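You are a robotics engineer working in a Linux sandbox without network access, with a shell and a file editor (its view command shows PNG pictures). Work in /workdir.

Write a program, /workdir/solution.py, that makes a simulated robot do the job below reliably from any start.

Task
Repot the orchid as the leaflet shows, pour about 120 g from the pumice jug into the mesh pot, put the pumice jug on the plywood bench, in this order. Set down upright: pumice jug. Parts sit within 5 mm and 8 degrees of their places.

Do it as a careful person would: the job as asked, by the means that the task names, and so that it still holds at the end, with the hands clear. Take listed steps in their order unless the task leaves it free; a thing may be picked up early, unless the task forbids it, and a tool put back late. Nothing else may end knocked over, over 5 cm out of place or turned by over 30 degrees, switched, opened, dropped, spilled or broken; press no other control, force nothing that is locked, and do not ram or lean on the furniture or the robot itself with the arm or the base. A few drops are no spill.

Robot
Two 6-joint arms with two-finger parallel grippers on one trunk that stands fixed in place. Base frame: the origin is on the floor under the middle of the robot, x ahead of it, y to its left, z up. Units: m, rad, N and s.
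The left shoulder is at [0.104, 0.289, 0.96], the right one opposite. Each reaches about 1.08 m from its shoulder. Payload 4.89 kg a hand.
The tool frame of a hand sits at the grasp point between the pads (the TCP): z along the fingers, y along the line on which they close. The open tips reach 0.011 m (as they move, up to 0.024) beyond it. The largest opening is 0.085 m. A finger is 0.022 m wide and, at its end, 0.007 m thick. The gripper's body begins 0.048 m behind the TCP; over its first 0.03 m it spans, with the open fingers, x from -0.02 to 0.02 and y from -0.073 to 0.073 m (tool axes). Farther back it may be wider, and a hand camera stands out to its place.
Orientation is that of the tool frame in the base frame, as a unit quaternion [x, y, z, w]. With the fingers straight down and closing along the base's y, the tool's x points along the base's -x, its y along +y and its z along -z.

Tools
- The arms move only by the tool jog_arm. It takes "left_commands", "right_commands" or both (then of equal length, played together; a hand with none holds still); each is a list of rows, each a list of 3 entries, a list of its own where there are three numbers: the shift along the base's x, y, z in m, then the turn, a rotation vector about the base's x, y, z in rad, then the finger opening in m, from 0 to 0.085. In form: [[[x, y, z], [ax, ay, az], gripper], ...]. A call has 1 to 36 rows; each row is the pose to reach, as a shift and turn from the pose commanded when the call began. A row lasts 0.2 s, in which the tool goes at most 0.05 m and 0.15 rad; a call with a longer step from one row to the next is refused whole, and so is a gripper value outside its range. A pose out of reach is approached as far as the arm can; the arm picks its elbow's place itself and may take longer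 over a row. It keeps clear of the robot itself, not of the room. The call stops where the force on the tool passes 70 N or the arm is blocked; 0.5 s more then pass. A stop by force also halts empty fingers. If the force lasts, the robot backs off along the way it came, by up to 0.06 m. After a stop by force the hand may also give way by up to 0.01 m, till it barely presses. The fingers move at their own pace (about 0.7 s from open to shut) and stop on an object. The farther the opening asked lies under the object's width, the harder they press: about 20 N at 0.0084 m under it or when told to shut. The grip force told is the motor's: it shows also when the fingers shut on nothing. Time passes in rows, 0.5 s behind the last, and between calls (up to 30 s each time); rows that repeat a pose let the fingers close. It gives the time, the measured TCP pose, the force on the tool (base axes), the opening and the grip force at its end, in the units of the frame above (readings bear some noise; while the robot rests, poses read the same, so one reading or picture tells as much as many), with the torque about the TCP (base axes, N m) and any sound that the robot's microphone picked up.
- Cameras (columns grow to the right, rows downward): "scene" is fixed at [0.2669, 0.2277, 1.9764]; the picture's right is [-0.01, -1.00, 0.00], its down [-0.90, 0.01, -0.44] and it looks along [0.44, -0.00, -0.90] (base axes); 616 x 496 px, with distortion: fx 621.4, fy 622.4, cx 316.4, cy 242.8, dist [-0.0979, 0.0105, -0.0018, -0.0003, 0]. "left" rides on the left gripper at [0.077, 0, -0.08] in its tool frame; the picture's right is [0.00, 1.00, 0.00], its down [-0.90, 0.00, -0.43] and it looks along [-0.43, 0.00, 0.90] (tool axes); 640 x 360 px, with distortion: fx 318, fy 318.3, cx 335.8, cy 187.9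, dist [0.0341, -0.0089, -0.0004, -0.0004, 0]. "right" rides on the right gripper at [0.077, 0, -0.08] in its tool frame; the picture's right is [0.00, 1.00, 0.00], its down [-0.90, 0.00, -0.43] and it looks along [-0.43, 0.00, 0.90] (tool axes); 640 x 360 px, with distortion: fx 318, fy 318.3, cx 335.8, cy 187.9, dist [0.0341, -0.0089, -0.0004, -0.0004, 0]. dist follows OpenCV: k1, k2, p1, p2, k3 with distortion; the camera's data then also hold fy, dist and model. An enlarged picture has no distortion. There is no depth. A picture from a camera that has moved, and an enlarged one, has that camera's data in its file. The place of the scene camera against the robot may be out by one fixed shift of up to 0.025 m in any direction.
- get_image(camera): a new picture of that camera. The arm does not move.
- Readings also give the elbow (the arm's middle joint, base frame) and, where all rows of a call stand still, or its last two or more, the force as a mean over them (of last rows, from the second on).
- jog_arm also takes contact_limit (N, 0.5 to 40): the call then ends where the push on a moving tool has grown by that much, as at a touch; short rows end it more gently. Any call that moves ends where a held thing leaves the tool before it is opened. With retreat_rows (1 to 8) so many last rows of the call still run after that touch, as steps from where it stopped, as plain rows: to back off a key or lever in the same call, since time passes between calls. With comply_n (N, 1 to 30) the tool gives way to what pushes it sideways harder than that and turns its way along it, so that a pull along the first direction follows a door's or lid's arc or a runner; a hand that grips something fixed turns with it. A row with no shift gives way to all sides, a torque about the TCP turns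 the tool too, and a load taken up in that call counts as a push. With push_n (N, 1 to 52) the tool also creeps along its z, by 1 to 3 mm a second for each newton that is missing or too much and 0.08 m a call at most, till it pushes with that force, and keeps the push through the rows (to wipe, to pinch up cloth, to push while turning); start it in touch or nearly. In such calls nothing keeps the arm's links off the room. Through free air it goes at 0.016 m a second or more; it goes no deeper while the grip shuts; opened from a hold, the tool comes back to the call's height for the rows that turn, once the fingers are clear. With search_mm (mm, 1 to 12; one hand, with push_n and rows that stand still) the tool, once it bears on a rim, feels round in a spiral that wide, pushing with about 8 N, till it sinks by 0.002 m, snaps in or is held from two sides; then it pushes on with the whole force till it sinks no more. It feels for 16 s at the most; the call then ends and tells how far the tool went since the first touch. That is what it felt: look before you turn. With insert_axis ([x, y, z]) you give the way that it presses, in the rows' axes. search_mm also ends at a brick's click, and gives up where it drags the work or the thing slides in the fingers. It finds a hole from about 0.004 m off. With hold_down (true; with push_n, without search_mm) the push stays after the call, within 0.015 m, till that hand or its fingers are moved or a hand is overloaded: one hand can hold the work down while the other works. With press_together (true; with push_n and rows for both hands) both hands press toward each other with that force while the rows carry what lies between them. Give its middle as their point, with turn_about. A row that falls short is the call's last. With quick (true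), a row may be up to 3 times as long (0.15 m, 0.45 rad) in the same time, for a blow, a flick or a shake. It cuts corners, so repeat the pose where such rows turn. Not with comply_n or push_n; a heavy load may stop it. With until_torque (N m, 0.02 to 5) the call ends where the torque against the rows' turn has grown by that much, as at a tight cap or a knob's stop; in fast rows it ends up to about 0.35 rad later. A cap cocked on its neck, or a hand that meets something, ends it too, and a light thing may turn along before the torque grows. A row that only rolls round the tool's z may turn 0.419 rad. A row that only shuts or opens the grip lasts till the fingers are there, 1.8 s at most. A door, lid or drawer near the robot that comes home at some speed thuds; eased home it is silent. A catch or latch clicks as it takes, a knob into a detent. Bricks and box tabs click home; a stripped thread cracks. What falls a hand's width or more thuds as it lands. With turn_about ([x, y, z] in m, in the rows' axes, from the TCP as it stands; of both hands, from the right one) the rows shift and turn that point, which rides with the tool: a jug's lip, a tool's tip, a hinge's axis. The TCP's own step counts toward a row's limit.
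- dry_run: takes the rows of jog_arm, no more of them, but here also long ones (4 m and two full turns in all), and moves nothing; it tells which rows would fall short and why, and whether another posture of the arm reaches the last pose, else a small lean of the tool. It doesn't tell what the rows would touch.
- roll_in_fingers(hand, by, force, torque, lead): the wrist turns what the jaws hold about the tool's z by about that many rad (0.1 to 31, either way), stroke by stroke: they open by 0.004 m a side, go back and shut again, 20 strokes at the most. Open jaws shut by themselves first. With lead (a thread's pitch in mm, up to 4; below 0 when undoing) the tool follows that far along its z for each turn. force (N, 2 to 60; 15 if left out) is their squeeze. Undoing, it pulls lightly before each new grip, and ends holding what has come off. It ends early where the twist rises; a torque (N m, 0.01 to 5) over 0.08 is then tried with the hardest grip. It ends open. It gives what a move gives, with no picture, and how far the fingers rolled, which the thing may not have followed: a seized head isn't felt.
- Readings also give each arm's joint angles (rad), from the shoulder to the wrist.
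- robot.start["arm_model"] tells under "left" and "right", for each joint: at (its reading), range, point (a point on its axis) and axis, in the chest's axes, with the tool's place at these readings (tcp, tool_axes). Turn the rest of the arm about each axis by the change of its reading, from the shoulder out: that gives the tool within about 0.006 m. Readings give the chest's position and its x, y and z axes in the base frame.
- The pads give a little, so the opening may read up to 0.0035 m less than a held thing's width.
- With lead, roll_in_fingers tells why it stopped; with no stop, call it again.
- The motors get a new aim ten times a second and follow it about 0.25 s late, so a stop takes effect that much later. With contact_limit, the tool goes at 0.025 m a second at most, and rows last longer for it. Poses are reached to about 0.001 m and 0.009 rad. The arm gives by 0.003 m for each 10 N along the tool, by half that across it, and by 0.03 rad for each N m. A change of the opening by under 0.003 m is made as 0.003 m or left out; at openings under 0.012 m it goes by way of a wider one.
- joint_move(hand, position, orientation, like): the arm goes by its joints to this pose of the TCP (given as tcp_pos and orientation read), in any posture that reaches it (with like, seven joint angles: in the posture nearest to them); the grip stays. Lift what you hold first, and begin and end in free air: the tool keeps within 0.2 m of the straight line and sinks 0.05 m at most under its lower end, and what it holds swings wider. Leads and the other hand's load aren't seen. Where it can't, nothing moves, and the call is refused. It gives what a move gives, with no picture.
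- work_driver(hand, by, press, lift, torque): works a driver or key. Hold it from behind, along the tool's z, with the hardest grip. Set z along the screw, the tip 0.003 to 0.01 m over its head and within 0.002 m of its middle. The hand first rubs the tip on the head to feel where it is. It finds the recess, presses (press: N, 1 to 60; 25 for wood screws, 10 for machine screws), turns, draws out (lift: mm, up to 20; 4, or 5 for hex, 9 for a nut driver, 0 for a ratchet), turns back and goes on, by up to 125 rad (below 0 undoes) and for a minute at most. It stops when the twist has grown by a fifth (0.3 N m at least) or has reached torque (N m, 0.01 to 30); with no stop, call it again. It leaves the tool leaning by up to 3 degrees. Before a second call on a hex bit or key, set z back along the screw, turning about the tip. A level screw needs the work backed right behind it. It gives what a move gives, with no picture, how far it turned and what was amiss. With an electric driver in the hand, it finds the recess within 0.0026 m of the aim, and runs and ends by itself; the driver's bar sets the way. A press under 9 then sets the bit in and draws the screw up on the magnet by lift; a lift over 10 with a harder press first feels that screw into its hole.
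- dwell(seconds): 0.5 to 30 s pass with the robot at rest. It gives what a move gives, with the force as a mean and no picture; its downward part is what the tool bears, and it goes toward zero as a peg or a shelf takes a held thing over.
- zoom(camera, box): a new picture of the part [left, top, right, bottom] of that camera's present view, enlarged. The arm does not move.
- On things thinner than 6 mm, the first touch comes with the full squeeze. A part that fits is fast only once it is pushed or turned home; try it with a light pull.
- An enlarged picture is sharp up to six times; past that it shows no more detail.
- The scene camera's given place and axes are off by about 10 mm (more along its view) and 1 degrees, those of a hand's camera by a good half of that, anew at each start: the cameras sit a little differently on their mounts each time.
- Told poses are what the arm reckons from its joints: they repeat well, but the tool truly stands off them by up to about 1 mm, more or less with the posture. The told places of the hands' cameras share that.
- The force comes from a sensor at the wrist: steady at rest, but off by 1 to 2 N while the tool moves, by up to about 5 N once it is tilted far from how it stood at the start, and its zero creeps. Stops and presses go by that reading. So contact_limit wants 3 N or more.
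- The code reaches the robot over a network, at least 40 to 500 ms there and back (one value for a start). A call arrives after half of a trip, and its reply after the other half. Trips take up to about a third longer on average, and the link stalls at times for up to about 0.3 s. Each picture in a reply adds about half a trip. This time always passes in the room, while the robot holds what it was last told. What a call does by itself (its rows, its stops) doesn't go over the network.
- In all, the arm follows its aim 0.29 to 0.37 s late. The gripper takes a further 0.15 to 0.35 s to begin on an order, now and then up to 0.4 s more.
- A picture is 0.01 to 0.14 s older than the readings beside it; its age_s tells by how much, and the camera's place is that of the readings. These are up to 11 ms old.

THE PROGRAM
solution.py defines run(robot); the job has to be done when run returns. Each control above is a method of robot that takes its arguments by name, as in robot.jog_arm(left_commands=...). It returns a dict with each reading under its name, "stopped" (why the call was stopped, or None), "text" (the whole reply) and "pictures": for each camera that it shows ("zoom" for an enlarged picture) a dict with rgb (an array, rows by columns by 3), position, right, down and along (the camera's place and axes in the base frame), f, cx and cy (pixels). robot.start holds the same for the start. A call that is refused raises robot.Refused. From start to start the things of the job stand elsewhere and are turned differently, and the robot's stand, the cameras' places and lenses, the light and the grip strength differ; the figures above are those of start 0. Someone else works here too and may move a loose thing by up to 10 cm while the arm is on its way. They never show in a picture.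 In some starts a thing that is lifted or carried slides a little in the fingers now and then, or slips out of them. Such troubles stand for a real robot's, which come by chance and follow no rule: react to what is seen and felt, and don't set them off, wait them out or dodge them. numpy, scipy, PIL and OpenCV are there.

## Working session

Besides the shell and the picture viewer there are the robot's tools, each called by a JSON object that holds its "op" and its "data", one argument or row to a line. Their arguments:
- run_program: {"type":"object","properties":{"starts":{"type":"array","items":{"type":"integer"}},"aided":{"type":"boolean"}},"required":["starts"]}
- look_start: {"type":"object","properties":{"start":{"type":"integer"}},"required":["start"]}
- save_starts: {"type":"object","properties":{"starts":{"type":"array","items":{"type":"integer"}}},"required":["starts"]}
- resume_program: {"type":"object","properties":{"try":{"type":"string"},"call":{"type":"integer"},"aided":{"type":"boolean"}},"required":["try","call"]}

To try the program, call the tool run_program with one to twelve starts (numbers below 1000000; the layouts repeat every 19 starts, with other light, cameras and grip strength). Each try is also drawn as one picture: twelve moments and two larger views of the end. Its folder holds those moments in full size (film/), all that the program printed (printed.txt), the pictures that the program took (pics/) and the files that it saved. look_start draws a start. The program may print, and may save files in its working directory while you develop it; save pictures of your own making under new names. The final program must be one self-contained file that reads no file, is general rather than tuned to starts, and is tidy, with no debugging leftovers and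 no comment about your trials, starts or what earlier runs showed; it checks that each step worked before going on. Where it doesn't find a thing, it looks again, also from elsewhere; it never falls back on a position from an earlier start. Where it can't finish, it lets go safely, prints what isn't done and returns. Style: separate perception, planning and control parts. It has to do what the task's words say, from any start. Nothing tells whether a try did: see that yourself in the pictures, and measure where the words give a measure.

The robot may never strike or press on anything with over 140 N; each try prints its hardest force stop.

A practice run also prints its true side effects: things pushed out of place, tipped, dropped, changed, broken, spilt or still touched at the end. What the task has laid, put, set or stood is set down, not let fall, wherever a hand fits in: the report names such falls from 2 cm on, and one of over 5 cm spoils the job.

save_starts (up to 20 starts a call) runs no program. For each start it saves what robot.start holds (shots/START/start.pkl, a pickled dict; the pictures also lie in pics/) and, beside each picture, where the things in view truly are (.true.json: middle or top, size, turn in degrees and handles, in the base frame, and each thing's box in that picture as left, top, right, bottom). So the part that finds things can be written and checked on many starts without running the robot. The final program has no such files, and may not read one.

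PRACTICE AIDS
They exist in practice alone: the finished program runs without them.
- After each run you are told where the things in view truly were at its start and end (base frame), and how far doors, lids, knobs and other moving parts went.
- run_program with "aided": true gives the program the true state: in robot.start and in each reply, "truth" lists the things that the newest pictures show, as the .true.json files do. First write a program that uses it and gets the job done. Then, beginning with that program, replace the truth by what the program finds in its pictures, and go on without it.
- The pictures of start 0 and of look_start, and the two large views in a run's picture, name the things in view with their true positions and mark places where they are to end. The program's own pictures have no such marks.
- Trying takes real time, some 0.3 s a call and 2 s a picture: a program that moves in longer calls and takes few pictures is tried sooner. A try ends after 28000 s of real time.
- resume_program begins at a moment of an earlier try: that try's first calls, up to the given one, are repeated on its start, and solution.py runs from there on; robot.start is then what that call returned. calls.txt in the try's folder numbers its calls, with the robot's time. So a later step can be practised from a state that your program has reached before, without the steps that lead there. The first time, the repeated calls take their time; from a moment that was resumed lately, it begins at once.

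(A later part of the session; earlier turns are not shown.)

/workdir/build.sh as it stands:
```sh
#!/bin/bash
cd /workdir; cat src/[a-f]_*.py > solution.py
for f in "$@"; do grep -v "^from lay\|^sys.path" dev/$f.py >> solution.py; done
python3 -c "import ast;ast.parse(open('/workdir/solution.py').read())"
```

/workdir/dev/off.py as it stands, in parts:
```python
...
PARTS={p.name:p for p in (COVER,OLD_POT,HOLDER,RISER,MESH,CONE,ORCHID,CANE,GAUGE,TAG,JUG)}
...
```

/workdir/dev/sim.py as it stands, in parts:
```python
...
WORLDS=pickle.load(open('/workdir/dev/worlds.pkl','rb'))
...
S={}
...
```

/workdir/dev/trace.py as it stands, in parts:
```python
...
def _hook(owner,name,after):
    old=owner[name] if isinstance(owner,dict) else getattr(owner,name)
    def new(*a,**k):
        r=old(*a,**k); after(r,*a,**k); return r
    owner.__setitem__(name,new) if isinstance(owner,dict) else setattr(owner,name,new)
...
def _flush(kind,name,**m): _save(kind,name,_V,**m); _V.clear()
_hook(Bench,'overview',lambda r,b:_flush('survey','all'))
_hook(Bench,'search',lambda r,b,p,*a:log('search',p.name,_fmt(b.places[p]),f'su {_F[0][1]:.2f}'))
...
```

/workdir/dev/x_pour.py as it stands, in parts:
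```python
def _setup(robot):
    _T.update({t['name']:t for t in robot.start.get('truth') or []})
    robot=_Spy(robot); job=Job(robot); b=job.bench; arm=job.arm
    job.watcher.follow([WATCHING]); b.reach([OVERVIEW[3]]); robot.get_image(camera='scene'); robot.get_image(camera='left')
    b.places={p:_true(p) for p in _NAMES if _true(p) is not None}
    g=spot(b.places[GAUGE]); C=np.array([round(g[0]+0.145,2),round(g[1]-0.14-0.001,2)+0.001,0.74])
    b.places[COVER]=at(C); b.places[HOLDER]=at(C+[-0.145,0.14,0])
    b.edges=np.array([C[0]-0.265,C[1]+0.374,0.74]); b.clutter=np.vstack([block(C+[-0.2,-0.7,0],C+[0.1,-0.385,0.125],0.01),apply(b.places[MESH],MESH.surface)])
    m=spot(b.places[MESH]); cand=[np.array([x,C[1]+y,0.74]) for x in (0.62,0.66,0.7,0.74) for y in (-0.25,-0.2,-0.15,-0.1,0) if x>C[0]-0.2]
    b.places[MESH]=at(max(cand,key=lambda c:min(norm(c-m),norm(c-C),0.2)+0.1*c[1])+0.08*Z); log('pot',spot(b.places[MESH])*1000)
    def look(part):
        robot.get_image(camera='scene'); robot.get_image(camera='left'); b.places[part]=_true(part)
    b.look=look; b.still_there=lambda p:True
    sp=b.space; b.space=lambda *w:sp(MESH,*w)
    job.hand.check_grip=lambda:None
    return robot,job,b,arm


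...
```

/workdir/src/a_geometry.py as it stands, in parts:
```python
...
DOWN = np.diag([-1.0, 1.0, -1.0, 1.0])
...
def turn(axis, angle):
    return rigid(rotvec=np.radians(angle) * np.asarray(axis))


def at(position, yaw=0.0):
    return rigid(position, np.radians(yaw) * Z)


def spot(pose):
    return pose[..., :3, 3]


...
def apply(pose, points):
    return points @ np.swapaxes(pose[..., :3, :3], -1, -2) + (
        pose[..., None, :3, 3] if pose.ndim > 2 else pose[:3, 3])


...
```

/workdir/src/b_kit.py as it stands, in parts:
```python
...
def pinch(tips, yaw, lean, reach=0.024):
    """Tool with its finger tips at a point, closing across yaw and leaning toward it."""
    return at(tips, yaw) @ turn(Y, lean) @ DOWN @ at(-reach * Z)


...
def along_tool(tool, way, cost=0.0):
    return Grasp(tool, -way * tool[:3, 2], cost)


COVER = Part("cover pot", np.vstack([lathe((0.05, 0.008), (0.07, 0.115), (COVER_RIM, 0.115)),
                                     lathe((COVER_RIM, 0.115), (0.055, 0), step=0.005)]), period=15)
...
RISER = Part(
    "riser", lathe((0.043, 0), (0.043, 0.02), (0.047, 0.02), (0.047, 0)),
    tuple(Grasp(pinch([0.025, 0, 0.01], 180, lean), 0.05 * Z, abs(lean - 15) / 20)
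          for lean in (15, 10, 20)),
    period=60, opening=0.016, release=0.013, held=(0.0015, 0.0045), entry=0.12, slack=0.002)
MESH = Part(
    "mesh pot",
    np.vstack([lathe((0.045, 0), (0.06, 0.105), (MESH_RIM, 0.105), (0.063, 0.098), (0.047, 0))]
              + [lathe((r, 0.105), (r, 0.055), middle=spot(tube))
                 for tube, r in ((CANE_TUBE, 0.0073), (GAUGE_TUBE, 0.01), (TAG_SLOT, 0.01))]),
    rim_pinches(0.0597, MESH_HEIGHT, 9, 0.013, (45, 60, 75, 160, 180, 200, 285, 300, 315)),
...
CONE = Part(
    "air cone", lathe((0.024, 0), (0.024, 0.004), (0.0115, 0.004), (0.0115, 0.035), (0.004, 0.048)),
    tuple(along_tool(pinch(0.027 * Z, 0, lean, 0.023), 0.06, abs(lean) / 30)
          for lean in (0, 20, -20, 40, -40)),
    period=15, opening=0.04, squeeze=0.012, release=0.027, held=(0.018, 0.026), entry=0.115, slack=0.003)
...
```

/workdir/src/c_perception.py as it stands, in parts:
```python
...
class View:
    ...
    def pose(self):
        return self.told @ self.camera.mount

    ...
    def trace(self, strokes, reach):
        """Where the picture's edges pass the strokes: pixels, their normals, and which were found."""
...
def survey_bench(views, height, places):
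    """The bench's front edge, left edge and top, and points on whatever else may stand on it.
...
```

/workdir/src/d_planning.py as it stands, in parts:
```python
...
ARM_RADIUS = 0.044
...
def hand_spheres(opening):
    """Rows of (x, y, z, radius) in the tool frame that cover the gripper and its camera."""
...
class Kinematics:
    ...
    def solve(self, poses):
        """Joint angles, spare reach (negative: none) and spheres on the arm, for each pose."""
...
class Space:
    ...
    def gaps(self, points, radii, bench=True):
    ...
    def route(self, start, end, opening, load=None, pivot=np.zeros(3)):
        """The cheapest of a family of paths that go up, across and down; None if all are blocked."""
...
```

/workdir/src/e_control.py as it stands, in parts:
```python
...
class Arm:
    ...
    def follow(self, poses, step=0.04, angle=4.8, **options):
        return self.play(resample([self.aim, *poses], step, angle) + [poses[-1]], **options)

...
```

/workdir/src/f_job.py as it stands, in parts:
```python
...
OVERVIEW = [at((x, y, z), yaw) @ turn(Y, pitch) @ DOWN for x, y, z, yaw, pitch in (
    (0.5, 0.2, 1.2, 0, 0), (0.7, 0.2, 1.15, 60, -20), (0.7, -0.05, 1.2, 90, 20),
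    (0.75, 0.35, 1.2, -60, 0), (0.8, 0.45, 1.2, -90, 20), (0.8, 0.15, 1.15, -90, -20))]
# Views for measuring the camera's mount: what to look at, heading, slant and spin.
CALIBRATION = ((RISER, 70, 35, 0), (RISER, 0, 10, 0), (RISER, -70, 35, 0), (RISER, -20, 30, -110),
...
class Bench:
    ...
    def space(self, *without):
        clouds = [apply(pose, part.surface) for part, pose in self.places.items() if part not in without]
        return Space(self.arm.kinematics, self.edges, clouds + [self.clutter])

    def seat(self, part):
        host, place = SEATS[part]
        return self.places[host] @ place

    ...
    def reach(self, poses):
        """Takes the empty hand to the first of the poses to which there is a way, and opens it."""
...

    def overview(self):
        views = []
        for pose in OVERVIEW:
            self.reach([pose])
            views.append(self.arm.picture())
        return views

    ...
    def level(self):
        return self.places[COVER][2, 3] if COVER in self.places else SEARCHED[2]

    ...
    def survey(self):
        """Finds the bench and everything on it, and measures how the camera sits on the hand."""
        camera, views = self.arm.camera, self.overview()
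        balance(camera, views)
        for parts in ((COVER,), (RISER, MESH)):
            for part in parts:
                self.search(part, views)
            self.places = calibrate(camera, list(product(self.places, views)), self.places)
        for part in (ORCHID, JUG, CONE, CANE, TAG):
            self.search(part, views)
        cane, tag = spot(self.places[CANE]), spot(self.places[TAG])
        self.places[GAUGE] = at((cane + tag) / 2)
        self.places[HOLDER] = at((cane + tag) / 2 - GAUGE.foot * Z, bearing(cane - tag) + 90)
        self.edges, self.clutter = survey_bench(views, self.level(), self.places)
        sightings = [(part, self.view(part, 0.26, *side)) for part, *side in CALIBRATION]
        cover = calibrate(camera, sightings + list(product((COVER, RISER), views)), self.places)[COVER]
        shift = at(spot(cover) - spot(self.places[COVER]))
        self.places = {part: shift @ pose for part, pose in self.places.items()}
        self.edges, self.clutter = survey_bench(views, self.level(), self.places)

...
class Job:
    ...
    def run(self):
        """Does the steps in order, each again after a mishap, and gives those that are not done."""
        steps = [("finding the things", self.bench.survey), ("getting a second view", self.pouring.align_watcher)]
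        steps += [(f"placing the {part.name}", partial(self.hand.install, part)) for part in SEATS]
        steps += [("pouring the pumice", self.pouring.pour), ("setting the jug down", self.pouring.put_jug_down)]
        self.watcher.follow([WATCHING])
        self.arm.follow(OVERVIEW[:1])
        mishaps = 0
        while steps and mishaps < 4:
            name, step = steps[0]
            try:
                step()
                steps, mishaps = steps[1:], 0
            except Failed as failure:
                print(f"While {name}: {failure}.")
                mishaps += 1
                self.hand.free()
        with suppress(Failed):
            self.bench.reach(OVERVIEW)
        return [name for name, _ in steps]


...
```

View /tmp/a.png

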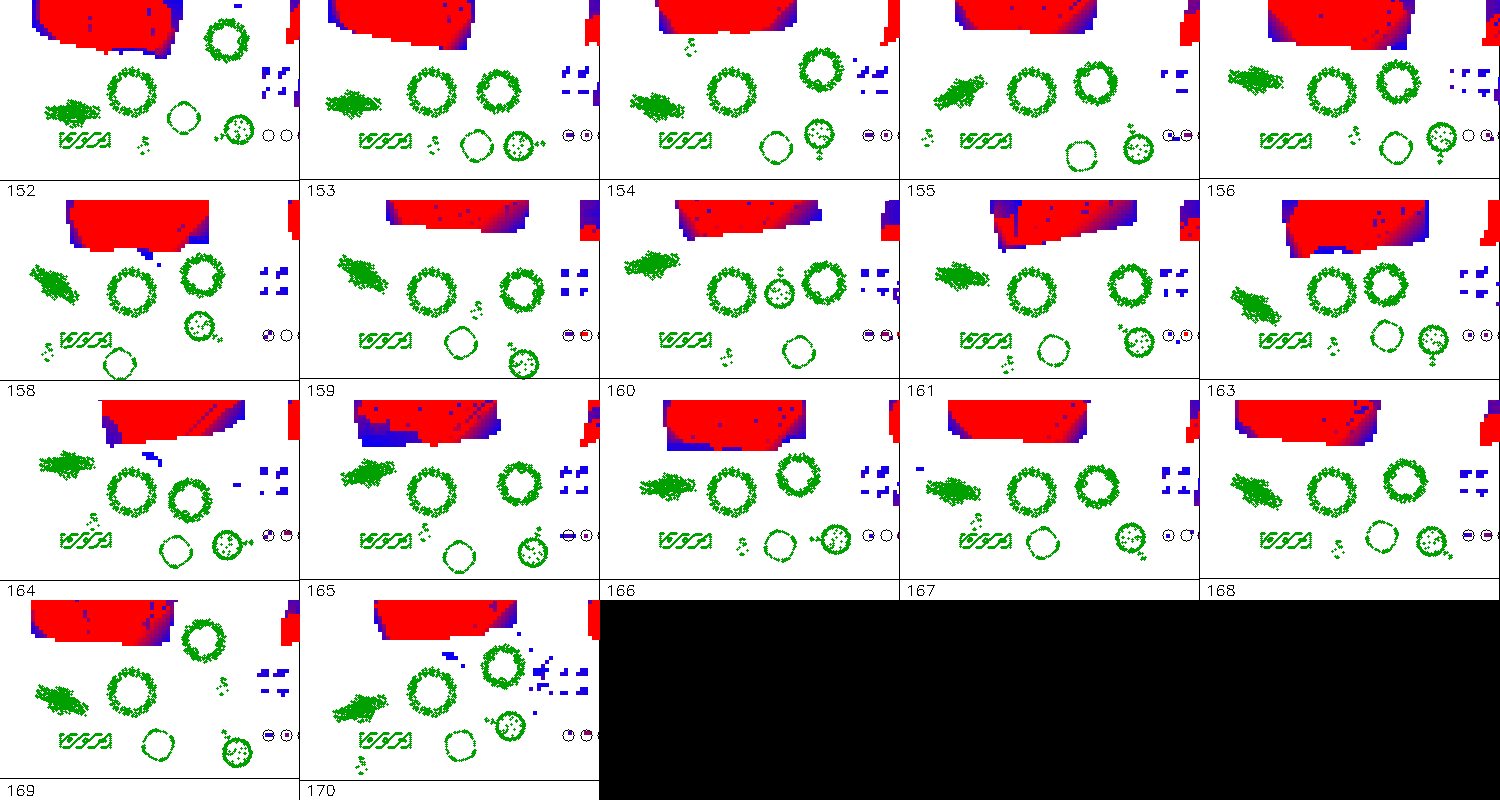

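View /tmp/b.png

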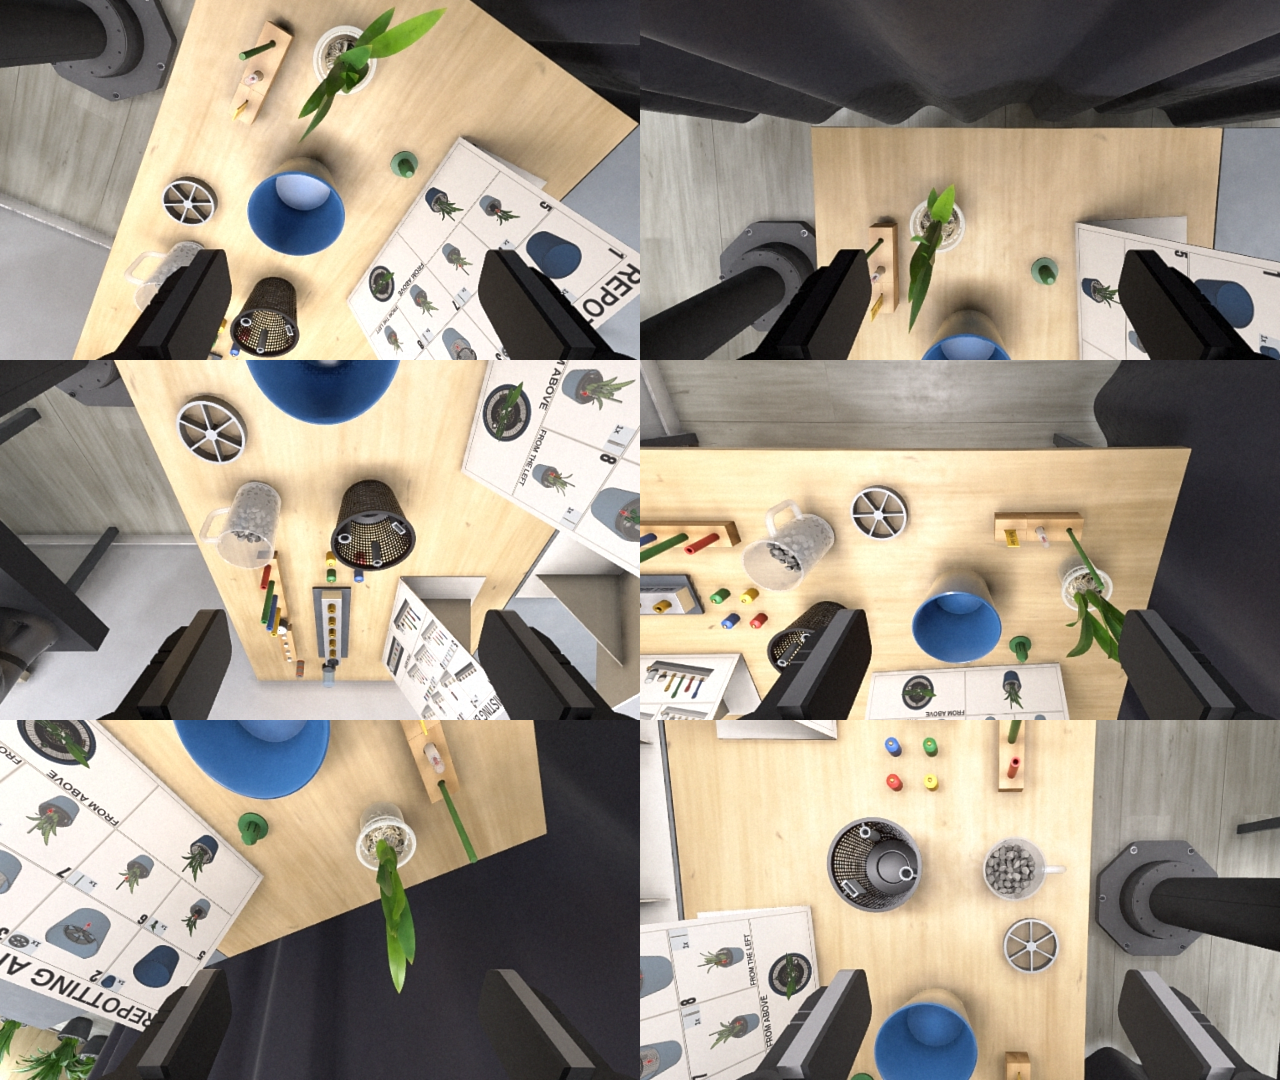

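```bash
cd /workdir/dev; cat > t2.py <<'EOF'
from sim import *
W=WORLDS[154]; j=Job(Rb); S['job']=j; b=j.bench; b.places={PARTS[n]:P for n,P in W['places'].items()}; b.edges=W['edges']; b.clutter=W['clutter']; C=spot(b.places[COVER])
for p in (RISER,MESH): b.places[p]=b.seat(p)
sp=b.space(CONE); pose=b.places[CONE]; part=CONE
for lean in (0,5,-5,10,-10,15,-15,20,-20,30,-30,50,-50,60,-60):
  for side in (0,10,-10):
    g=along_tool(pinch(0.027 * Z, 0, lean, 0.023), 0.06); T=at(0.027*Z)@turn(X,side)@at(-0.027*Z)@g.tool
    rows=[]
    for a in range(0,360,15):
        tool=pose@turn(Z,a)@T; hs=hand_spheres(part.opening); pts=apply(tool,hs[:,:3]); j_,spare,arm=sp.arm.solve(tool[None])
        r=(a,round(sp.gaps(pts,hs[:,3])*1000),round(sp.gaps(arm,ARM_RADIUS)[0]*1000),round(spare[0]*1000))
        if min(r[1:])>=0: rows.append(r)
    if rows: print(lean,side,rows)
EOF
python3 t2.py; grep -n "cone" ../runs/043_start116/log.txt | head
```

```text
6:   39 search air cone [916.5 289.3 733.5] yaw 6.0 tilt 0.0 su 0.74
25:  221 look air cone [915.9 288.5 739.7] yaw 8.1 tilt 0.0 su 0.84
26:  221     TRUE air cone meas-true [-0.1  0.5 -0.3] 5.1 tilt 0
27:  238   took air cone w 0.0224 F 35.9 tool [915.8 288.9 819.8] yaw 128.0 tilt 179.7
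28:  243   held air cone [ 1.1 -1.3 -3.1] ang 1.2 su 0.84
29:  253   lowered air cone feels 2 [-0.1  0.2 -2.7]
30:  266 look air cone [778.6 164.9 772.7] yaw 6.0 tilt 0.0 su 0.95 0.87 SEAT [-1.7 -0.3 -0.3] -6.4 True
31:  266     TRUE air cone meas-true [-0.4  0.9  0.7] -2.0 tilt 0
```

```bash
cd /workdir/dev; cat > t2.py <<'EOF'
from sim import *
j=Job(Rb); S['job']=j; b=j.bench; K=b.arm.kinematics; print(K.limits*57.3)
for x,y,z,yaw,pitch in ((1.04,0.2,1.12,180,35),(1.07,0.2,1.12,180,40),(1.08,0.2,1.15,180,45),(1.08,0.2,1.15,-170,45),(1.1,0.2,1.15,-175,50),(1.05,0.2,1.15,-175,40),(1.05,0.2,1.15,170,40)):
    P=at((x,y,z),yaw)@turn(Y,pitch)@DOWN; jn,sp,_=K.solve(P); cam=P@b.arm.lens
    print((x,y,z,yaw,pitch),np.degrees(jn),round(sp*1000),spot(cam)*1000,'look',np.degrees(np.arctan2(cam[0,2],-cam[2,2])).round(), [b.space().route(o,P,0.085) is not None for o in OVERVIEW])
for P in OVERVIEW: print(np.degrees(K.solve(P)[0]),spot(P@b.arm.lens)*1000)
EOF
python3 t2.py; cat ../runs/043_start136/log.txt | tail -32; cat x_survey.py
```

```text
[[-170.  170.]
 [ -95.  112.]
 [   2.  164.]
 [ -66.  273.]
 [-170.  170.]
 [-175.  175.]]
(1.04, 0.2, 1.12, 180, 35) [   5.8   68.8    0.   103.7   93.3 -175.2] -20 [1056.9  199.7 1229.2] look 9.0 [False, False, False, False, False, False]
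(1.07, 0.2, 1.12, 180, 40) [   5.7   70.5    0.   110.4   93.7 -175.6] -31 [1077.3  199.7 1230.2] look 14.0 [False, False, False, False, False, False]
(1.08, 0.2, 1.15, 180, 45) [   5.7   69.9    0.   114.8   94.1 -175.9] -34 [1077.7  199.7 1260.4] look 19.0 [False, False, False, False, False, False]
(1.08, 0.2, 1.15, -170, 45) [   7.7   70.     0.   113.7  102.4 -167.3] -43 [1077.7  199.3 1260.4] look 19.0 [False, False, False, False, False, False]
(1.1, 0.2, 1.15, -175, 50) [   6.8   71.6    0.   121.    99.  -172.4] -43 [1088.1  198.7 1259.8] look 24.0 [False, False, False, False, False, False]
(1.05, 0.2, 1.15, -175, 40) [   6.7   68.2    0.   107.6   97.5 -171. ] -27 [1057.3  200.3 1260.2] look 14.0 [False, False, False, False, False, False]
(1.05, 0.2, 1.15, 170, 40) [  4.   68.    0.  107.9  86.2 175.4] -19 [1057.1  198.4 1260.2] look 14.0 [False, False, False, False, False, False]
[10.8 -1.9 83.5 81.6 90.  10.8] [ 423.6  200.3 1279.8]
[ 14.4  22.3  65.6  93.5 109.2  73.4] [ 650.2  114.3 1198.8]
[ 20.9  38.4  33.4  79.3  71.4 112.1] [ 699.7  -94.6 1301.1]
[ -5.3  28.7  45.1  73.8  90.  -65.3] [ 712.   416.3 1279.8]
[ -6.3  37.5  33.7  73.5 109.9 -96.7] [ 800.3  494.6 1301.1]
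[  4.1  39.3  38.   78.8  70.1 -85.6] [ 800.3  249.1 1198.8]
  631 look pumice jug [557.1 -156.7 739.8] yaw 155.3 tilt 0.0 su 0.84
  631     TRUE pumice jug meas-true [-0.2  0.3 -0.2] 0.3 tilt 0
  631 MISHAP there is no way to move the pumice jug | w 0.0851 [526.5 -149.3 978.7] yaw 180.0 tilt 174.6 None
  635 look pumice jug [557.1 -156.7 739.8] yaw 155.0 tilt 0.0 su 0.84
  635     TRUE pumice jug meas-true [-0.1  0.4 -0.2] 0.0 tilt 0
  656   took pumice jug w 0.0052 F 41.4 tool [519.5 -171.0 887.6] yaw 110.2 tilt 179.2
  664   lowered pumice jug feels 2 [0.5 0.1 0.3]
  676 look pumice jug [557.4 -156.6 739.9] yaw 129.8 tilt 0.0 su 0.82
  676     TRUE pumice jug meas-true [ 0.1 -0.  -0.1] -0.2 tilt 0
  686 near pumice jug [557.7 -157.3 739.8] yaw 130.8 tilt 0.0 0.54
  694   took pumice jug w 0.0108 F 43.8 tool [511.0 -101.4 867.9] yaw 128.7 tilt 99.9
  699    jug slid [-2.7  4. ] swing 1.3 su 0.55 tilt 0.9  err [ 1.  -3.   0.8] 0.9
  706 POURED 0.0 level 66.2
  772    jug slid [1.1 3.9] swing -7.3 su 0.71 tilt 88.5  err [ 1.2 -0.7 -0.6] 0.5
  783 TIP 9 [87.9 93. ]
  805 POURED 65.1 level 40.4
  860 TIP 6 [93.1 93.1]
  874    jug slid [6.6 9.2] swing -8.9 su 0.61 tilt 1.1 LOOSE err [ 0.7 -2.5 -0.4] 0.1
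  881 POURED 89.7 level 30.6
  891   lowered pumice jug feels 2 [0.  0.2 4. ]
  905 look pumice jug [560.8 -155.3 739.9] yaw 130.2 tilt 0.0 su 0.82
  905     TRUE pumice jug meas-true [-0.4  0.2 -0.1] 0.2 tilt 0
  923   took pumice jug w 0.0108 F 44.0 tool [514.1 -100.5 868.3] yaw 131.5 tilt 100.6
  933    jug slid [-2.7  0.6] swing 0.2 su 0.66 tilt 65.4  err [ 1.7 -0.8  1.3] 0.4
  964 TIP 4 [94.1 94.1]
  987 POURED 111.9 level 21.8
 1019 TIP 2 [94.9 94.9]
 1035    jug slid [1.8 2.6] swing 3.0 su 0.55 tilt 3.2  err [ 0.3 -2.2 -1.6] 0.2
 1043 POURED 121.5 level 18.0
 1054   lowered pumice jug feels 2 [-0.8  0.3  0.6]
 1067 look pumice jug [559.3 -153.7 739.9] yaw 129.5 tilt 0.0 su 0.82
 1067     TRUE pumice jug meas-true [ 0.1 -0.1 -0.1] -0.5 tilt 0

def _only(j):
    j.watcher.follow([WATCHING]); j.bench.survey(); j.pouring.align_watcher()
    for p in (RISER,MESH,CONE,ORCHID,CANE,GAUGE,TAG,JUG):
        P=_true(p)
        if P is not None:
            e=(spot(j.bench.places[p])-spot(P))*1000; a=wrap(yaw_of(j.bench.places[p])-yaw_of(P),p.period)
            if norm(e)>8 or (p.period>15 and abs(a)>10): print(p.name,e,round(a))
    return []
Job.run=_only
```

```bash
cd /workdir/dev; cat > t2.py <<'EOF'
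from sim import *
j=Job(Rb); S['job']=j; b=j.bench; K=b.arm.kinematics
R=[]
for x,z,yaw,pitch in product(np.arange(0.96,1.1,0.01),(1.09,1.11,1.13),(165,150,135),(25,30,35,40,45)):
    P=at((x,0.22,z),yaw)@turn(Y,pitch)@DOWN; jn,sp,_=K.solve(P); cam=P@b.arm.lens
    if sp>0.012: R.append((round(np.degrees(np.arctan2(cam[0,3]-0.96,cam[2,3]-0.74)),1),round(x,2),z,yaw,pitch,round(sp*1000),spot(cam)*1000,cam[:3,2]*10,np.degrees(jn)))
for r in sorted(R,key=lambda r:-r[0])[:14]: print(r)
EOF
python3 t2.py
```

```text
(np.float64(10.8), np.float64(1.05), 1.09, 150, 45, 14, array([1047.8,  220.9, 1200.4]), array([ 2.9, -1.7, -9.4]), array([ -1.3,  61.1,  24.3, 126. ,  68.4, 156.7]))
(np.float64(9.6), np.float64(1.04), 1.09, 150, 45, 24, array([1037.8,  220.9, 1200.4]), array([ 2.9, -1.7, -9.4]), array([ -1.3,  58.2,  30.1, 128.7,  68.4, 156.7]))
(np.float64(9.4), np.float64(1.03), 1.09, 150, 40, 18, array([1036.2,  216.1, 1200.2]), array([ 2.2, -1.2, -9.7]), array([ -0.8,  58.4,  26.6, 120.8,  70.8, 155.4]))
(np.float64(9.2), np.float64(1.04), 1.11, 150, 45, 18, array([1037.8,  220.9, 1220.4]), array([ 2.9, -1.7, -9.4]), array([ -1.3,  58.5,  26.5, 125.5,  68.4, 156.7]))
(np.float64(8.4), np.float64(1.03), 1.09, 150, 45, 33, array([1027.8,  220.9, 1200.4]), array([ 2.9, -1.7, -9.4]), array([ -1.4,  55.6,  34.9, 131. ,  68.4, 156.7]))
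(np.float64(8.4), np.float64(1.03), 1.09, 135, 45, 15, array([1028.1,  221.4, 1200.4]), array([ 2.4, -2.4, -9.4]), array([ -3.7,  60. ,  25.1, 118.5,  57.9, 141.1]))
(np.float64(8.2), np.float64(1.02), 1.09, 150, 40, 27, array([1026.2,  216.1, 1200.2]), array([ 2.2, -1.2, -9.7]), array([ -0.8,  55.6,  31.9, 123.3,  70.8, 155.4]))
(np.float64(8.0), np.float64(1.01), 1.09, 150, 35, 19, array([1024.5,  211.3, 1199.2]), array([ 1.4, -0.8, -9.9]), array([ -0.2,  56.4,  27.6, 115.1,  73.2, 154.5]))
(np.float64(8.0), np.float64(1.03), 1.11, 150, 45, 27, array([1027.8,  220.9, 1220.4]), array([ 2.9, -1.7, -9.4]), array([ -1.4,  55.7,  31.8, 128. ,  68.4, 156.7]))
(np.float64(7.8), np.float64(1.02), 1.11, 150, 40, 21, array([1026.2,  216.1, 1220.2]), array([ 2.2, -1.2, -9.7]), array([ -0.8,  56. ,  28.2, 120. ,  70.8, 155.4]))
(np.float64(7.7), np.float64(1.01), 1.11, 150, 35, 12, array([1024.5,  211.3, 1219.2]), array([ 1.4, -0.8, -9.9]), array([ -0.2,  57.2,  22.9, 111.4,  73.2, 154.5]))
(np.float64(7.7), np.float64(1.03), 1.13, 150, 45, 20, array([1027.8,  220.9, 1240.4]), array([ 2.9, -1.7, -9.4]), array([ -1.4,  56.1,  28.1, 124.7,  68.4, 156.7]))
(np.float64(7.5), np.float64(1.02), 1.13, 150, 40, 13, array([1026.2,  216.1, 1240.2]), array([ 2.2, -1.2, -9.7]), array([ -0.8,  56.8,  23.7, 116.3,  70.8, 155.4]))
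(np.float64(7.2), np.float64(1.02), 1.09, 150, 45, 43, array([1017.8,  220.9, 1200.4]), array([ 2.9, -1.7, -9.4]), array([ -1.4,  53.4,  39.1, 133. ,  68.4, 156.7]))
```

```bash
cd /workdir; python3 - <<'EOF'
p='src/f_job.py'; s=open(p).read()
s=s.replace('''# Views for measuring the camera's mount''','''# From out here the camera looks down along the leaflet, and sees the room in front of it.
FAR_OUT = [at((0.93, 0.22, 1.11), 150) @ turn(Y, 25) @ DOWN, at((1.03, 0.22, 1.09), 150) @ turn(Y, 45) @ DOWN]
# Views for measuring the camera's mount''')
s=s.replace('''    def overview(self):
        views = []
        for pose in OVERVIEW:''','''    def overview(self, poses=OVERVIEW):
        views = []
        for pose in poses:''')
s=s.replace('''        self.edges, self.clutter = survey_bench(views, self.level(), self.places)
        sightings =''','''        further = self.overview(FAR_OUT)
        self.edges, self.clutter = survey_bench(views, self.level(), self.places)
        sightings =''')
s=s.replace('''        self.places = {part: shift @ pose for part, pose in self.places.items()}
        self.edges, self.clutter = survey_bench(views, self.level(), self.places)''','''        self.places = {part: shift @ pose for part, pose in self.places.items()}
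        self.edges, self.clutter = survey_bench(views + further, self.level(), self.places)''')
open(p,'w').write(s)
p='dev/trace.py'; s=open(p).read()
s=s.replace("_hook(Bench,'overview',lambda r,b:_flush('survey','all'))","_hook(Bench,'overview',lambda r,b,*a:_flush('further' if a else 'survey','all'))")
open(p,'w').write(s)
p='dev/x_pour.py'; s=open(p).read()
s=s.replace("b.reach([OVERVIEW[3]])","arm.follow(OVERVIEW[:1])")
open(p,'w').write(s)
EOF
cd dev; cat > t2.py <<'EOF'
from sim import *
j=Job(Rb); S['job']=j; b=j.bench; K=b.arm.kinematics
a=OVERVIEW[-1]
for P in FAR_OUT:
    jn,sp,_=K.solve(P); w=b.space().route(a,P,0.085); print(sp,spot(P@b.arm.lens),None if w is None else len(w)); a=P
EOF
python3 t2.py; cd ..; ./build.sh trace
```

```text
0.045988041715327 [1.  0.2 1.2] 61
0.03348556976431383 [1.  0.2 1.2] 15
```

```bash
cd /workdir; ./build.sh trace x_pour
```

```text
(no output)
```

{"op": "run_program", "data": {
  "starts": [171,172,174,176],
  "aided": true
}}

```text
start 171: the program ran to its end; ended at 265 s after 104 calls; force stops 0; side effects: spilled 117 ml or g; something was spilt; picture: runs/047_start171/film.png
truly, at the start (base frame, m): pot riser middle [0.803, 0.106, 0.75], turned -85.0 degrees; mesh pot middle [1.034, -0.022, 0.793], turned -64.0 degrees; air cone middle [0.72, 0.225, 0.764], turned -78.0 degrees; potbound orchid middle [0.818, 0.441, 0.869], turned -89.0 degrees; green cane middle [0.738, 0.449, 0.846], turned -90.0 degrees; water level gauge middle [0.735, 0.401, 0.791], turned -90.0 degrees; yellow name tag middle [0.736, 0.351, 0.791], turned -90.0 degrees; pumice jug middle [0.76, -0.043, 0.803], turned 111.0 degrees; plywood bench top [0.96, -0.079, 0.74], turned -90.0 degrees
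truly, at the end (base frame, m): pot riser middle [0.803, 0.106, 0.75], turned -85.0 degrees; mesh pot middle [1.034, -0.022, 0.793], turned -64.0 degrees; air cone middle [0.72, 0.226, 0.764], turned -78.0 degrees; potbound orchid middle [0.818, 0.441, 0.869], turned -89.0 degrees; green cane middle [0.738, 0.449, 0.846], turned -90.0 degrees; water level gauge middle [0.735, 0.401, 0.791], turned -90.0 degrees; yellow name tag middle [0.736, 0.351, 0.791], turned -90.0 degrees; pumice jug middle [0.76, -0.038, 0.806], turned 110.0 degrees; plywood bench top [0.96, -0.079, 0.74], turned -90.0 degrees; red riser middle [0.75, -0.154, 0.784], turned -90.0 degrees; green riser middle [0.75, -0.206, 0.807], turned -90.0 degrees; yellow mist nozzle middle [0.88, -0.144, 0.755], turned -90.0 degrees; glazed cover pot middle [0.88, 0.261, 0.798], turned -90.0 degrees; red mist nozzle middle [0.94, -0.144, 0.755], turned -90.0 degrees; green mist nozzle middle [0.88, -0.199, 0.755], turned -90.0 degrees; blue riser middle [0.75, -0.258, 0.799], turned -90.0 degrees
levels 77.0 [30.2 32.  30.8]

start 172: the program ran to its end; ended at 407 s after 160 calls; force stops 0; side effects: spilled 120 ml or g; something was spilt; picture: runs/047_start172/film.png
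truly, at the start (base frame, m): pot riser middle [0.619, 0.126, 0.75], turned -97.0 degrees; mesh pot middle [0.782, 0.061, 0.793], turned 93.0 degrees; air cone middle [0.621, 0.257, 0.764], turned -49.0 degrees; potbound orchid middle [0.742, 0.499, 0.869], turned -90.0 degrees; green cane middle [0.638, 0.449, 0.846], turned -90.0 degrees; water level gauge middle [0.635, 0.401, 0.791], turned -90.0 degrees; yellow name tag middle [0.636, 0.351, 0.791], turned -90.0 degrees; pumice jug middle [0.62, -0.018, 0.803], turned -82.0 degrees; plywood bench top [0.86, -0.079, 0.74], turned -90.0 degrees; green riser middle [0.65, -0.206, 0.807], turned -90.0 degrees; red riser middle [0.65, -0.154, 0.784], turned -90.0 degrees; blue riser middle [0.65, -0.258, 0.799], turned -90.0 degrees
truly, at the end (base frame, m): pot riser middle [0.619, 0.126, 0.75], turned -97.0 degrees; mesh pot middle [0.782, 0.061, 0.793], turned 93.0 degrees; air cone middle [0.622, 0.257, 0.764], turned -48.0 degrees; potbound orchid middle [0.742, 0.499, 0.869], turned -90.0 degrees; green cane middle [0.638, 0.449, 0.846], turned -90.0 degrees; water level gauge middle [0.635, 0.401, 0.791], turned -90.0 degrees; yellow name tag middle [0.636, 0.351, 0.791], turned -90.0 degrees; pumice jug middle [0.641, -0.019, 0.803], turned 141.0 degrees; plywood bench top [0.86, -0.079, 0.74], turned -90.0 degrees; red riser middle [0.65, -0.154, 0.784], turned -90.0 degrees; green riser middle [0.65, -0.206, 0.807], turned -90.0 degrees; yellow mist nozzle middle [0.78, -0.144, 0.755], turned -90.0 degrees; glazed cover pot middle [0.78, 0.261, 0.798], turned -90.0 degrees; blue riser middle [0.65, -0.258, 0.799], turned -90.0 degrees; green mist nozzle middle [0.78, -0.199, 0.755], turned -90.0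 degrees; red mist nozzle middle [0.84, -0.144, 0.755], turned -90.0 degrees
levels 72.0 [22.8 22.2 22.1]

start 174: the program ran to its end; ended at 346 s after 135 calls; force stops 0; side effects: spilled 117 ml or g; something was spilt; picture: runs/047_start174/film.png
truly, at the start (base frame, m): pot riser middle [0.538, 0.013, 0.75], turned 180.0 degrees; mesh pot middle [0.756, -0.029, 0.793], turned 69.0 degrees; air cone middle [0.593, 0.475, 0.764], turned -160.0 degrees; potbound orchid middle [0.728, 0.379, 0.869], turned -61.0 degrees; green cane middle [0.588, 0.348, 0.846], turned -90.0 degrees; water level gauge middle [0.585, 0.301, 0.791], turned -90.0 degrees; yellow name tag middle [0.586, 0.251, 0.791], turned -90.0 degrees; pumice jug middle [0.578, -0.152, 0.803], turned 20.0 degrees; plywood bench top [0.81, -0.179, 0.74], turned -90.0 degrees; green riser middle [0.6, -0.306, 0.807], turned -90.0 degrees; red riser middle [0.6, -0.254, 0.784], turned -90.0 degrees; blue riser middle [0.6, -0.358, 0.799], turned -90.0 degrees; yellow mist nozzle middle [0.73, -0.244, 0.755], turned -90.0 degrees; yellow riser middle [0.6, -0.41, 0.792], turned -90.0 degrees; green mist nozzle middle [0.73, -0.299, 0.755], turned -90.0 degrees; red mist nozzle middle [0.79, -0.244, 0.755], turned -90.0 degrees
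truly, at the end (base frame, m): pot riser middle [0.538, 0.013, 0.75], turned 180.0 degrees; mesh pot middle [0.756, -0.029, 0.793], turned 69.0 degrees; air cone middle [0.593, 0.475, 0.764], turned -160.0 degrees; potbound orchid middle [0.728, 0.379, 0.869], turned -61.0 degrees; green cane middle [0.588, 0.348, 0.846], turned -90.0 degrees; water level gauge middle [0.585, 0.301, 0.791], turned -90.0 degrees; yellow name tag middle [0.586, 0.251, 0.791], turned -90.0 degrees; pumice jug middle [0.544, -0.119, 0.803], turned 131.0 degrees; plywood bench top [0.81, -0.179, 0.74], turned -90.0 degrees; red riser middle [0.6, -0.254, 0.784], turned -90.0 degrees; green riser middle [0.6, -0.306, 0.807], turned -90.0 degrees; glazed cover pot middle [0.73, 0.161, 0.798], turned -90.0 degrees; yellow mist nozzle middle [0.73, -0.244, 0.755], turned -90.0 degrees; blue riser middle [0.6, -0.358, 0.799], turned -90.0 degrees; green mist nozzle middle [0.73, -0.299, 0.755], turned -90.0 degrees; red mist nozzle middle [0.79, -0.244, 0.755], turned -90.0 degrees
levels 76.0 [27.9 27.8 28.2]

start 176: the program crashed; ended at 126 s after 41 calls; force stops 0; side effects: rp jug tipped; spilled 12 ml or g; rp jug was dropped, not set down; something was spilt; picture: runs/047_start176/film.png
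truly, at the start (base frame, m): pot riser middle [0.55, -0.034, 0.75], turned 100.0 degrees; mesh pot middle [0.784, -0.007, 0.793], turned -177.0 degrees; air cone middle [0.647, 0.148, 0.764], turned -56.0 degrees; potbound orchid middle [0.736, 0.34, 0.869], turned -72.0 degrees; green cane middle [0.638, 0.349, 0.846], turned -90.0 degrees; water level gauge middle [0.635, 0.301, 0.791], turned -90.0 degrees; yellow name tag middle [0.636, 0.251, 0.791], turned -90.0 degrees; pumice jug middle [0.735, -0.147, 0.803], turned 6.0 degrees; plywood bench top [0.86, -0.179, 0.74], turned -90.0 degrees; green riser middle [0.65, -0.306, 0.807], turned -90.0 degrees; red riser middle [0.65, -0.254, 0.784], turned -90.0 degrees; blue riser middle [0.65, -0.358, 0.799], turned -90.0 degrees; yellow riser middle [0.65, -0.41, 0.792], turned -90.0 degrees
truly, at the end (base frame, m): pot riser middle [0.55, -0.034, 0.75], turned 100.0 degrees; mesh pot middle [0.784, -0.007, 0.793], turned -177.0 degrees; air cone middle [0.647, 0.148, 0.764], turned -56.0 degrees; potbound orchid middle [0.736, 0.34, 0.869], turned -72.0 degrees; green cane middle [0.638, 0.349, 0.846], turned -90.0 degrees; water level gauge middle [0.635, 0.301, 0.791], turned -90.0 degrees; yellow name tag middle [0.636, 0.251, 0.791], turned -90.0 degrees; pumice jug middle [0.742, -0.099, 0.795], turned 57.0 degrees; plywood bench top [0.86, -0.179, 0.74], turned -90.0 degrees; red riser middle [0.65, -0.254, 0.784], turned -90.0 degrees; yellow mist nozzle middle [0.78, -0.244, 0.755], turned -90.0 degrees; green riser middle [0.65, -0.306, 0.807], turned -90.0 degrees; red mist nozzle middle [0.84, -0.244, 0.755], turned -90.0 degrees; green mist nozzle middle [0.78, -0.299, 0.755], turned -90.0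 degrees; blue riser middle [0.65, -0.358, 0.799], turned -90.0 degrees; blue mist nozzle middle [0.84, -0.299, 0.755], turned -90.0 degrees
Traceback (most recent call last):
  File "solution.py", line 1706, in run
    Ls=[_S['level']]
        ~~^^^^^^^^^
KeyError: 'level'
```

```bash
cd /workdir; for s in 176 171 172 174; do echo == $s; cat runs/047_start$s/log.txt; done; cat runs/047_start176/calls.txt | cut -c1-200 | tail -32
```

```text
== 176
    7 pot [620.  61. 820.]
    7 align True [-0.5 -7.3 -0.9] 0.62
   23   took pumice jug w 0.0048 F 31.7 tool [741.9 -117.2 887.6] yaw 141.0 tilt 178.9
   35   lowered pumice jug feels 2 [-0.2 -0.3  1. ]
   58   took pumice jug w 0.0108 F 34.1 tool [659.4 -66.1 868.1] yaw 118.7 tilt 105.0
   60 MISHAP the arm did not get through (stopped in row 8 (left hand): the held thing left the tool; the commanded pose is now the measured one) | w 0.0 [650.4 -78.8 997.7] yaw 135.5 tilt 108.7 stopped in row 8 (left hand): the held thing left the tool; the commanded pose is now the measured one
   94 MISHAP the pumice jug is not in the hand | w 0.0 [691.6 -123.2 847.3] yaw -78.3 tilt 179.3 None
  121 MISHAP the pumice jug is not in the hand | w 0.0 [691.9 -123.8 847.0] yaw -78.3 tilt 179.3 None
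== 171
    7 pot [700. 161. 820.]
    7 align True [ 1.2 -6.6 15. ] 0.62
   27   took pumice jug w 0.0109 F 35.8 tool [741.6 6.1 869.6] yaw 111.1 tilt 110.0
   35    jug slid [-6.2 -4.2] swing -0.4 su 0.52 tilt 0.4  err [-1.4 -0.4  7.2] 0.4
   44 POURED 0.0 level 77.0
   57    jug slid [ 1.4 -3. ] swing 0.5 su 0.69 tilt 65.5  err [-0.9 -0.2  2.3] 0.5
  116 TIP 9 [87. 93.]
  128    jug slid [-4.9 -3.7] swing 0.3 su 0.55 tilt 0.3  err [-1.1  0.5  7.5] 0.3
  137 POURED 104.4 level 35.5
  150    jug slid [ 1.9 -2.9] swing 0.9 su 0.65 tilt 65.5  err [-1.1 -0.9  2.8] 0.5
  174 TIP 3 [93. 93.]
  185    jug slid [-4.4 -3.1] swing 0.3 su 0.58 tilt 0.3  err [-1.   0.1  6.9] 0.3
  195 POURED 117.7 level 30.2
  219 POURED 113.3 level 32.0
  244 POURED 116.4 level 30.8
  260   lowered pumice jug feels 1 [-0.3 -0.3  8.8]
== 172
    7 pot [620. 161. 820.]
    7 align True [-3.1  0.3 -1.8] 0.68
   24   took pumice jug w 0.0053 F 31.2 tool [649.7 -23.2 887.8] yaw -127.2 tilt 179.0
   37   lowered pumice jug feels 2 [-0.1 -0.1  0.8]
   55   took pumice jug w 0.0109 F 33.1 tool [598.6 15.2 870.1] yaw 141.8 tilt 110.0
   60    jug slid [-0.2 -2.1] swing 0.6 su 0.58 tilt 0.6  err [-1.5 -0.1  0.9] 0.6
   69 POURED 0.0 level 72.0
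  140 TIP 9 [87. 93.]
  161 POURED 81.0 level 39.8
  208 TIP 5 [93. 93.]
  230 POURED 99.7 level 32.4
  266 TIP 3 [93.3 93.3]
  287 POURED 110.0 level 28.3
  317 TIP 2 [93.7 93.7]
  338 POURED 123.9 level 22.8
  362 POURED 125.5 level 22.2
  387 POURED 125.6 level 22.1
  402   lowered pumice jug feels 2 [ 0.3  0.9 -0.4]
== 174
    7 pot [620.  61. 820.]
    7 align True [-9.7 -2.7  0.6] 0.67
   24   took pumice jug w 0.0052 F 28.3 tool [577.5 -121.4 887.6] yaw 154.9 tilt 179.1
   36   lowered pumice jug feels 2 [-0.1  0.1  0.6]
   59   took pumice jug w 0.0108 F 29.5 tool [506.4 -76.1 867.7] yaw 132.7 tilt 100.0
   64    jug slid [-0.5 -3.6] swing 0.5 su 0.55 tilt 0.6  err [-2.9  0.8  1. ] 0.6
   74 POURED 0.0 level 76.0
  145 TIP 9 [87. 93.]
  166 POURED 91.5 level 39.7
  209 TIP 4 [93. 93.]
  230 POURED 114.7 level 30.5
  255 TIP 1 [93.1 93.1]
  276 POURED 121.3 level 27.9
  301 POURED 121.5 level 27.8
  326 POURED 120.4 level 28.2
  341   lowered pumice jug feels 2 [-0.2  0.4  0.4]
10 20.6 s jog_arm
11 22.9 s jog_arm
12 30.9 s jog_arm
13 33.2 s jog_arm
14 35.4 s jog_arm
15 37.1 s jog_arm
16 39.5 s jog_arm
17 39.5 s get_image
18 39.6 s get_image
19 48.1 s jog_arm
20 50.0 s jog_arm
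21 53.5 s jog_arm
22 55.5 s jog_arm
23 57.8 s jog_arm
24 60.0 s jog_arm
25 61.9 s jog_arm
26 64.6 s jog_arm
27 64.7 s get_image
28 64.8 s get_image
29 86.4 s jog_arm
30 88.5 s jog_arm
31 92.1 s jog_arm
32 94.0 s jog_arm
33 95.9 s jog_arm
34 98.8 s jog_arm
35 98.9 s get_image
36 99.0 s get_image
37 115.8 s jog_arm
38 119.3 s jog_arm
39 121.0 s jog_arm
40 122.9 s jog_arm
41 125.8 s jog_arm
```

View /workdir/runs/047_start176/film.png

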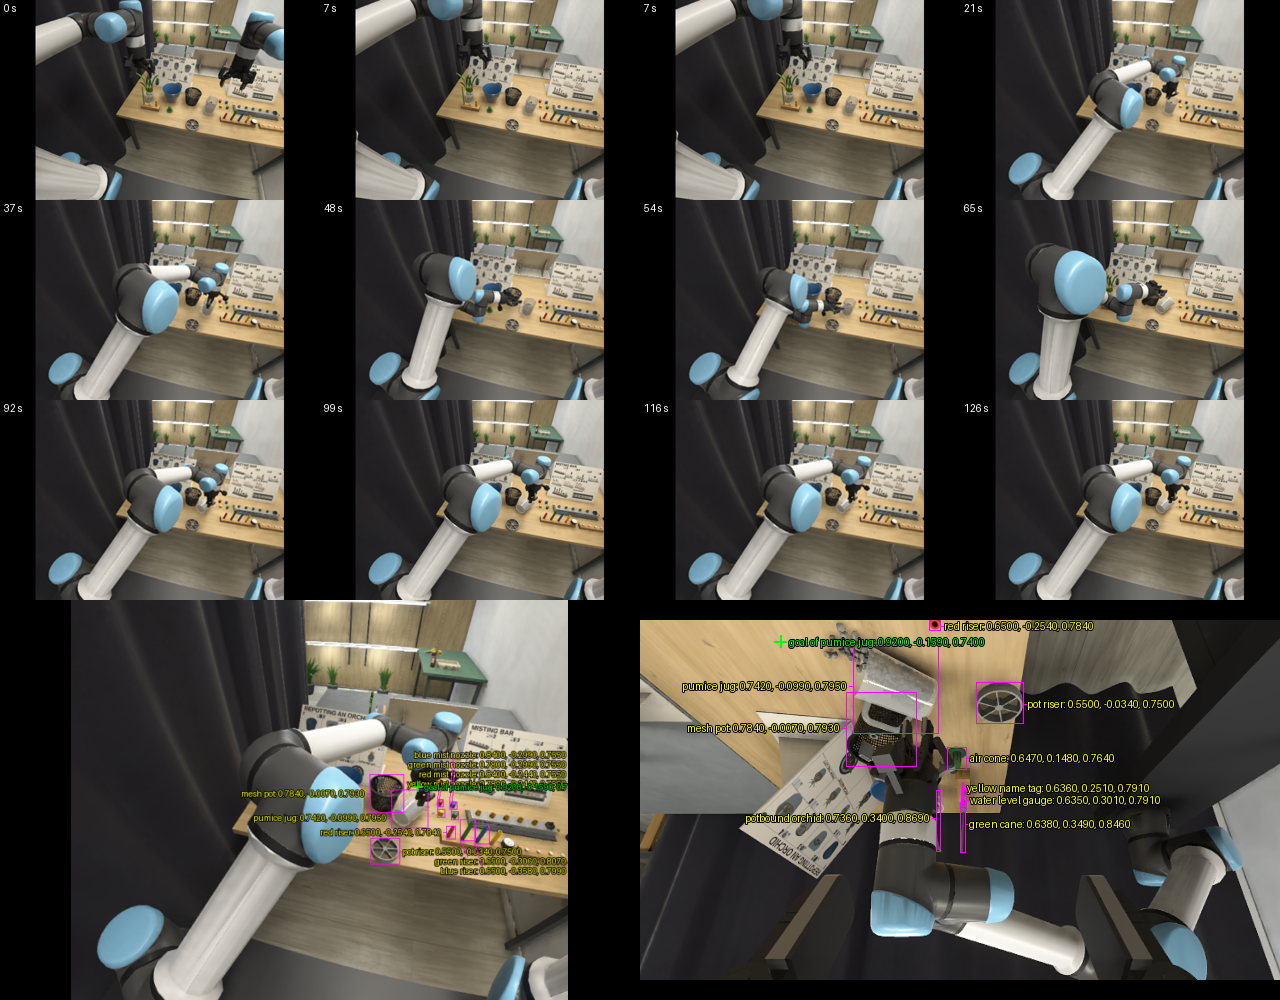

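```bash
cd /workdir; ls runs/047_start176 runs/047_start176/film runs/047_start176/pics; grep -h "left the tool" runs/*/log.txt | cut -c1-60,150-260 | head -20; grep -l "left the tool" runs/*/log.txt; grep -h "took pumice jug w 0.01" runs/*/log.txt | wc -l
```

```text
runs/047_start176:
calls.txt
d001_align_cover.pkl
film
film.png
log.txt
pics
printed.txt
solution.py

runs/047_start176/film:
00_0s.png
01_7s.png
02_7s.png
03_21s.png
04_37s.png
05_48s.png
06_54s.png
07_65s.png
08_92s.png
09_99s.png
10_116s.png
11_126s.png

runs/047_start176/pics:
000_left.json
000_left.png
000_right.json
000_right.png
000_scene.json
000_scene.png
004_scene.json
004_scene.png
005_left.json
005_left.png
006_zoom.json
006_zoom.png
007_scene.json
007_scene.png
008_left.json
008_left.png
022_scene.json
022_scene.png
023_left.json
023_left.png
035_scene.json
035_scene.png
036_left.json
036_left.png
046_scene.json
046_scene.png
047_left.json
047_left.png
RETRY lost orchid 0.0064 stopped in row 10 (left hand): the 7]
RETRY lost orchid 0.0022 stopped in row 10 (left hand): the 9]
RETRY lost name tag 0.0 stopped in row 8 (left hand): the he
  496 MISHAP the name tag is not in the hand | w 0.0 [586.7 ol; the commanded pose is now the measured one
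  580 MISHAP the arm did not get through (stopped in row 7 ( 0.0 [551.7 229.8 983.7] yaw -101.3 tilt 147.4 stopped in row 7 (left hand): the held thing left the tool; the 
   60 MISHAP the arm did not get through (stopped in row 8 ( 0.0 [650.4 -78.8 997.7] yaw 135.5 tilt 108.7 stopped in row 8 (left hand): the held thing left the tool; the c
runs/032_start101/log.txt
runs/032_start106/log.txt
runs/043_start118/log.txt
runs/043_start123/log.txt
runs/047_start176/log.txt
44
```

```bash
cd /workdir; python3 - <<'EOF'
import cv2,glob,numpy as np
fs=sorted(glob.glob('runs/047_start176/film/*')); print(fs)
ims=[cv2.imread(f) for f in fs]; print([i.shape for i in ims if i is not None])
sel=[i for i in ims if i is not None][5:9]
h,w=sel[0].shape[:2]
cv2.imwrite('/tmp/a.png',np.hstack([cv2.resize(i[int(h*.3):int(h*.72),int(w*.4):int(w*.85)],(400,300),interpolation=cv2.INTER_CUBIC) for i in sel]))
EOF
```

```text
['runs/047_start176/film/00_0s.png', 'runs/047_start176/film/01_7s.png', 'runs/047_start176/film/02_7s.png', 'runs/047_start176/film/03_21s.png', 'runs/047_start176/film/04_37s.png', 'runs/047_start176/film/05_48s.png', 'runs/047_start176/film/06_54s.png', 'runs/047_start176/film/07_65s.png', 'runs/047_start176/film/08_92s.png', 'runs/047_start176/film/09_99s.png', 'runs/047_start176/film/10_116s.png', 'runs/047_start176/film/11_126s.png']
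[(400, 640, 3), (400, 640, 3), (400, 640, 3), (400, 640, 3), (400, 640, 3), (400, 640, 3), (400, 640, 3), (400, 640, 3), (400, 640, 3), (400, 640, 3), (400, 640, 3), (400, 640, 3)]
```

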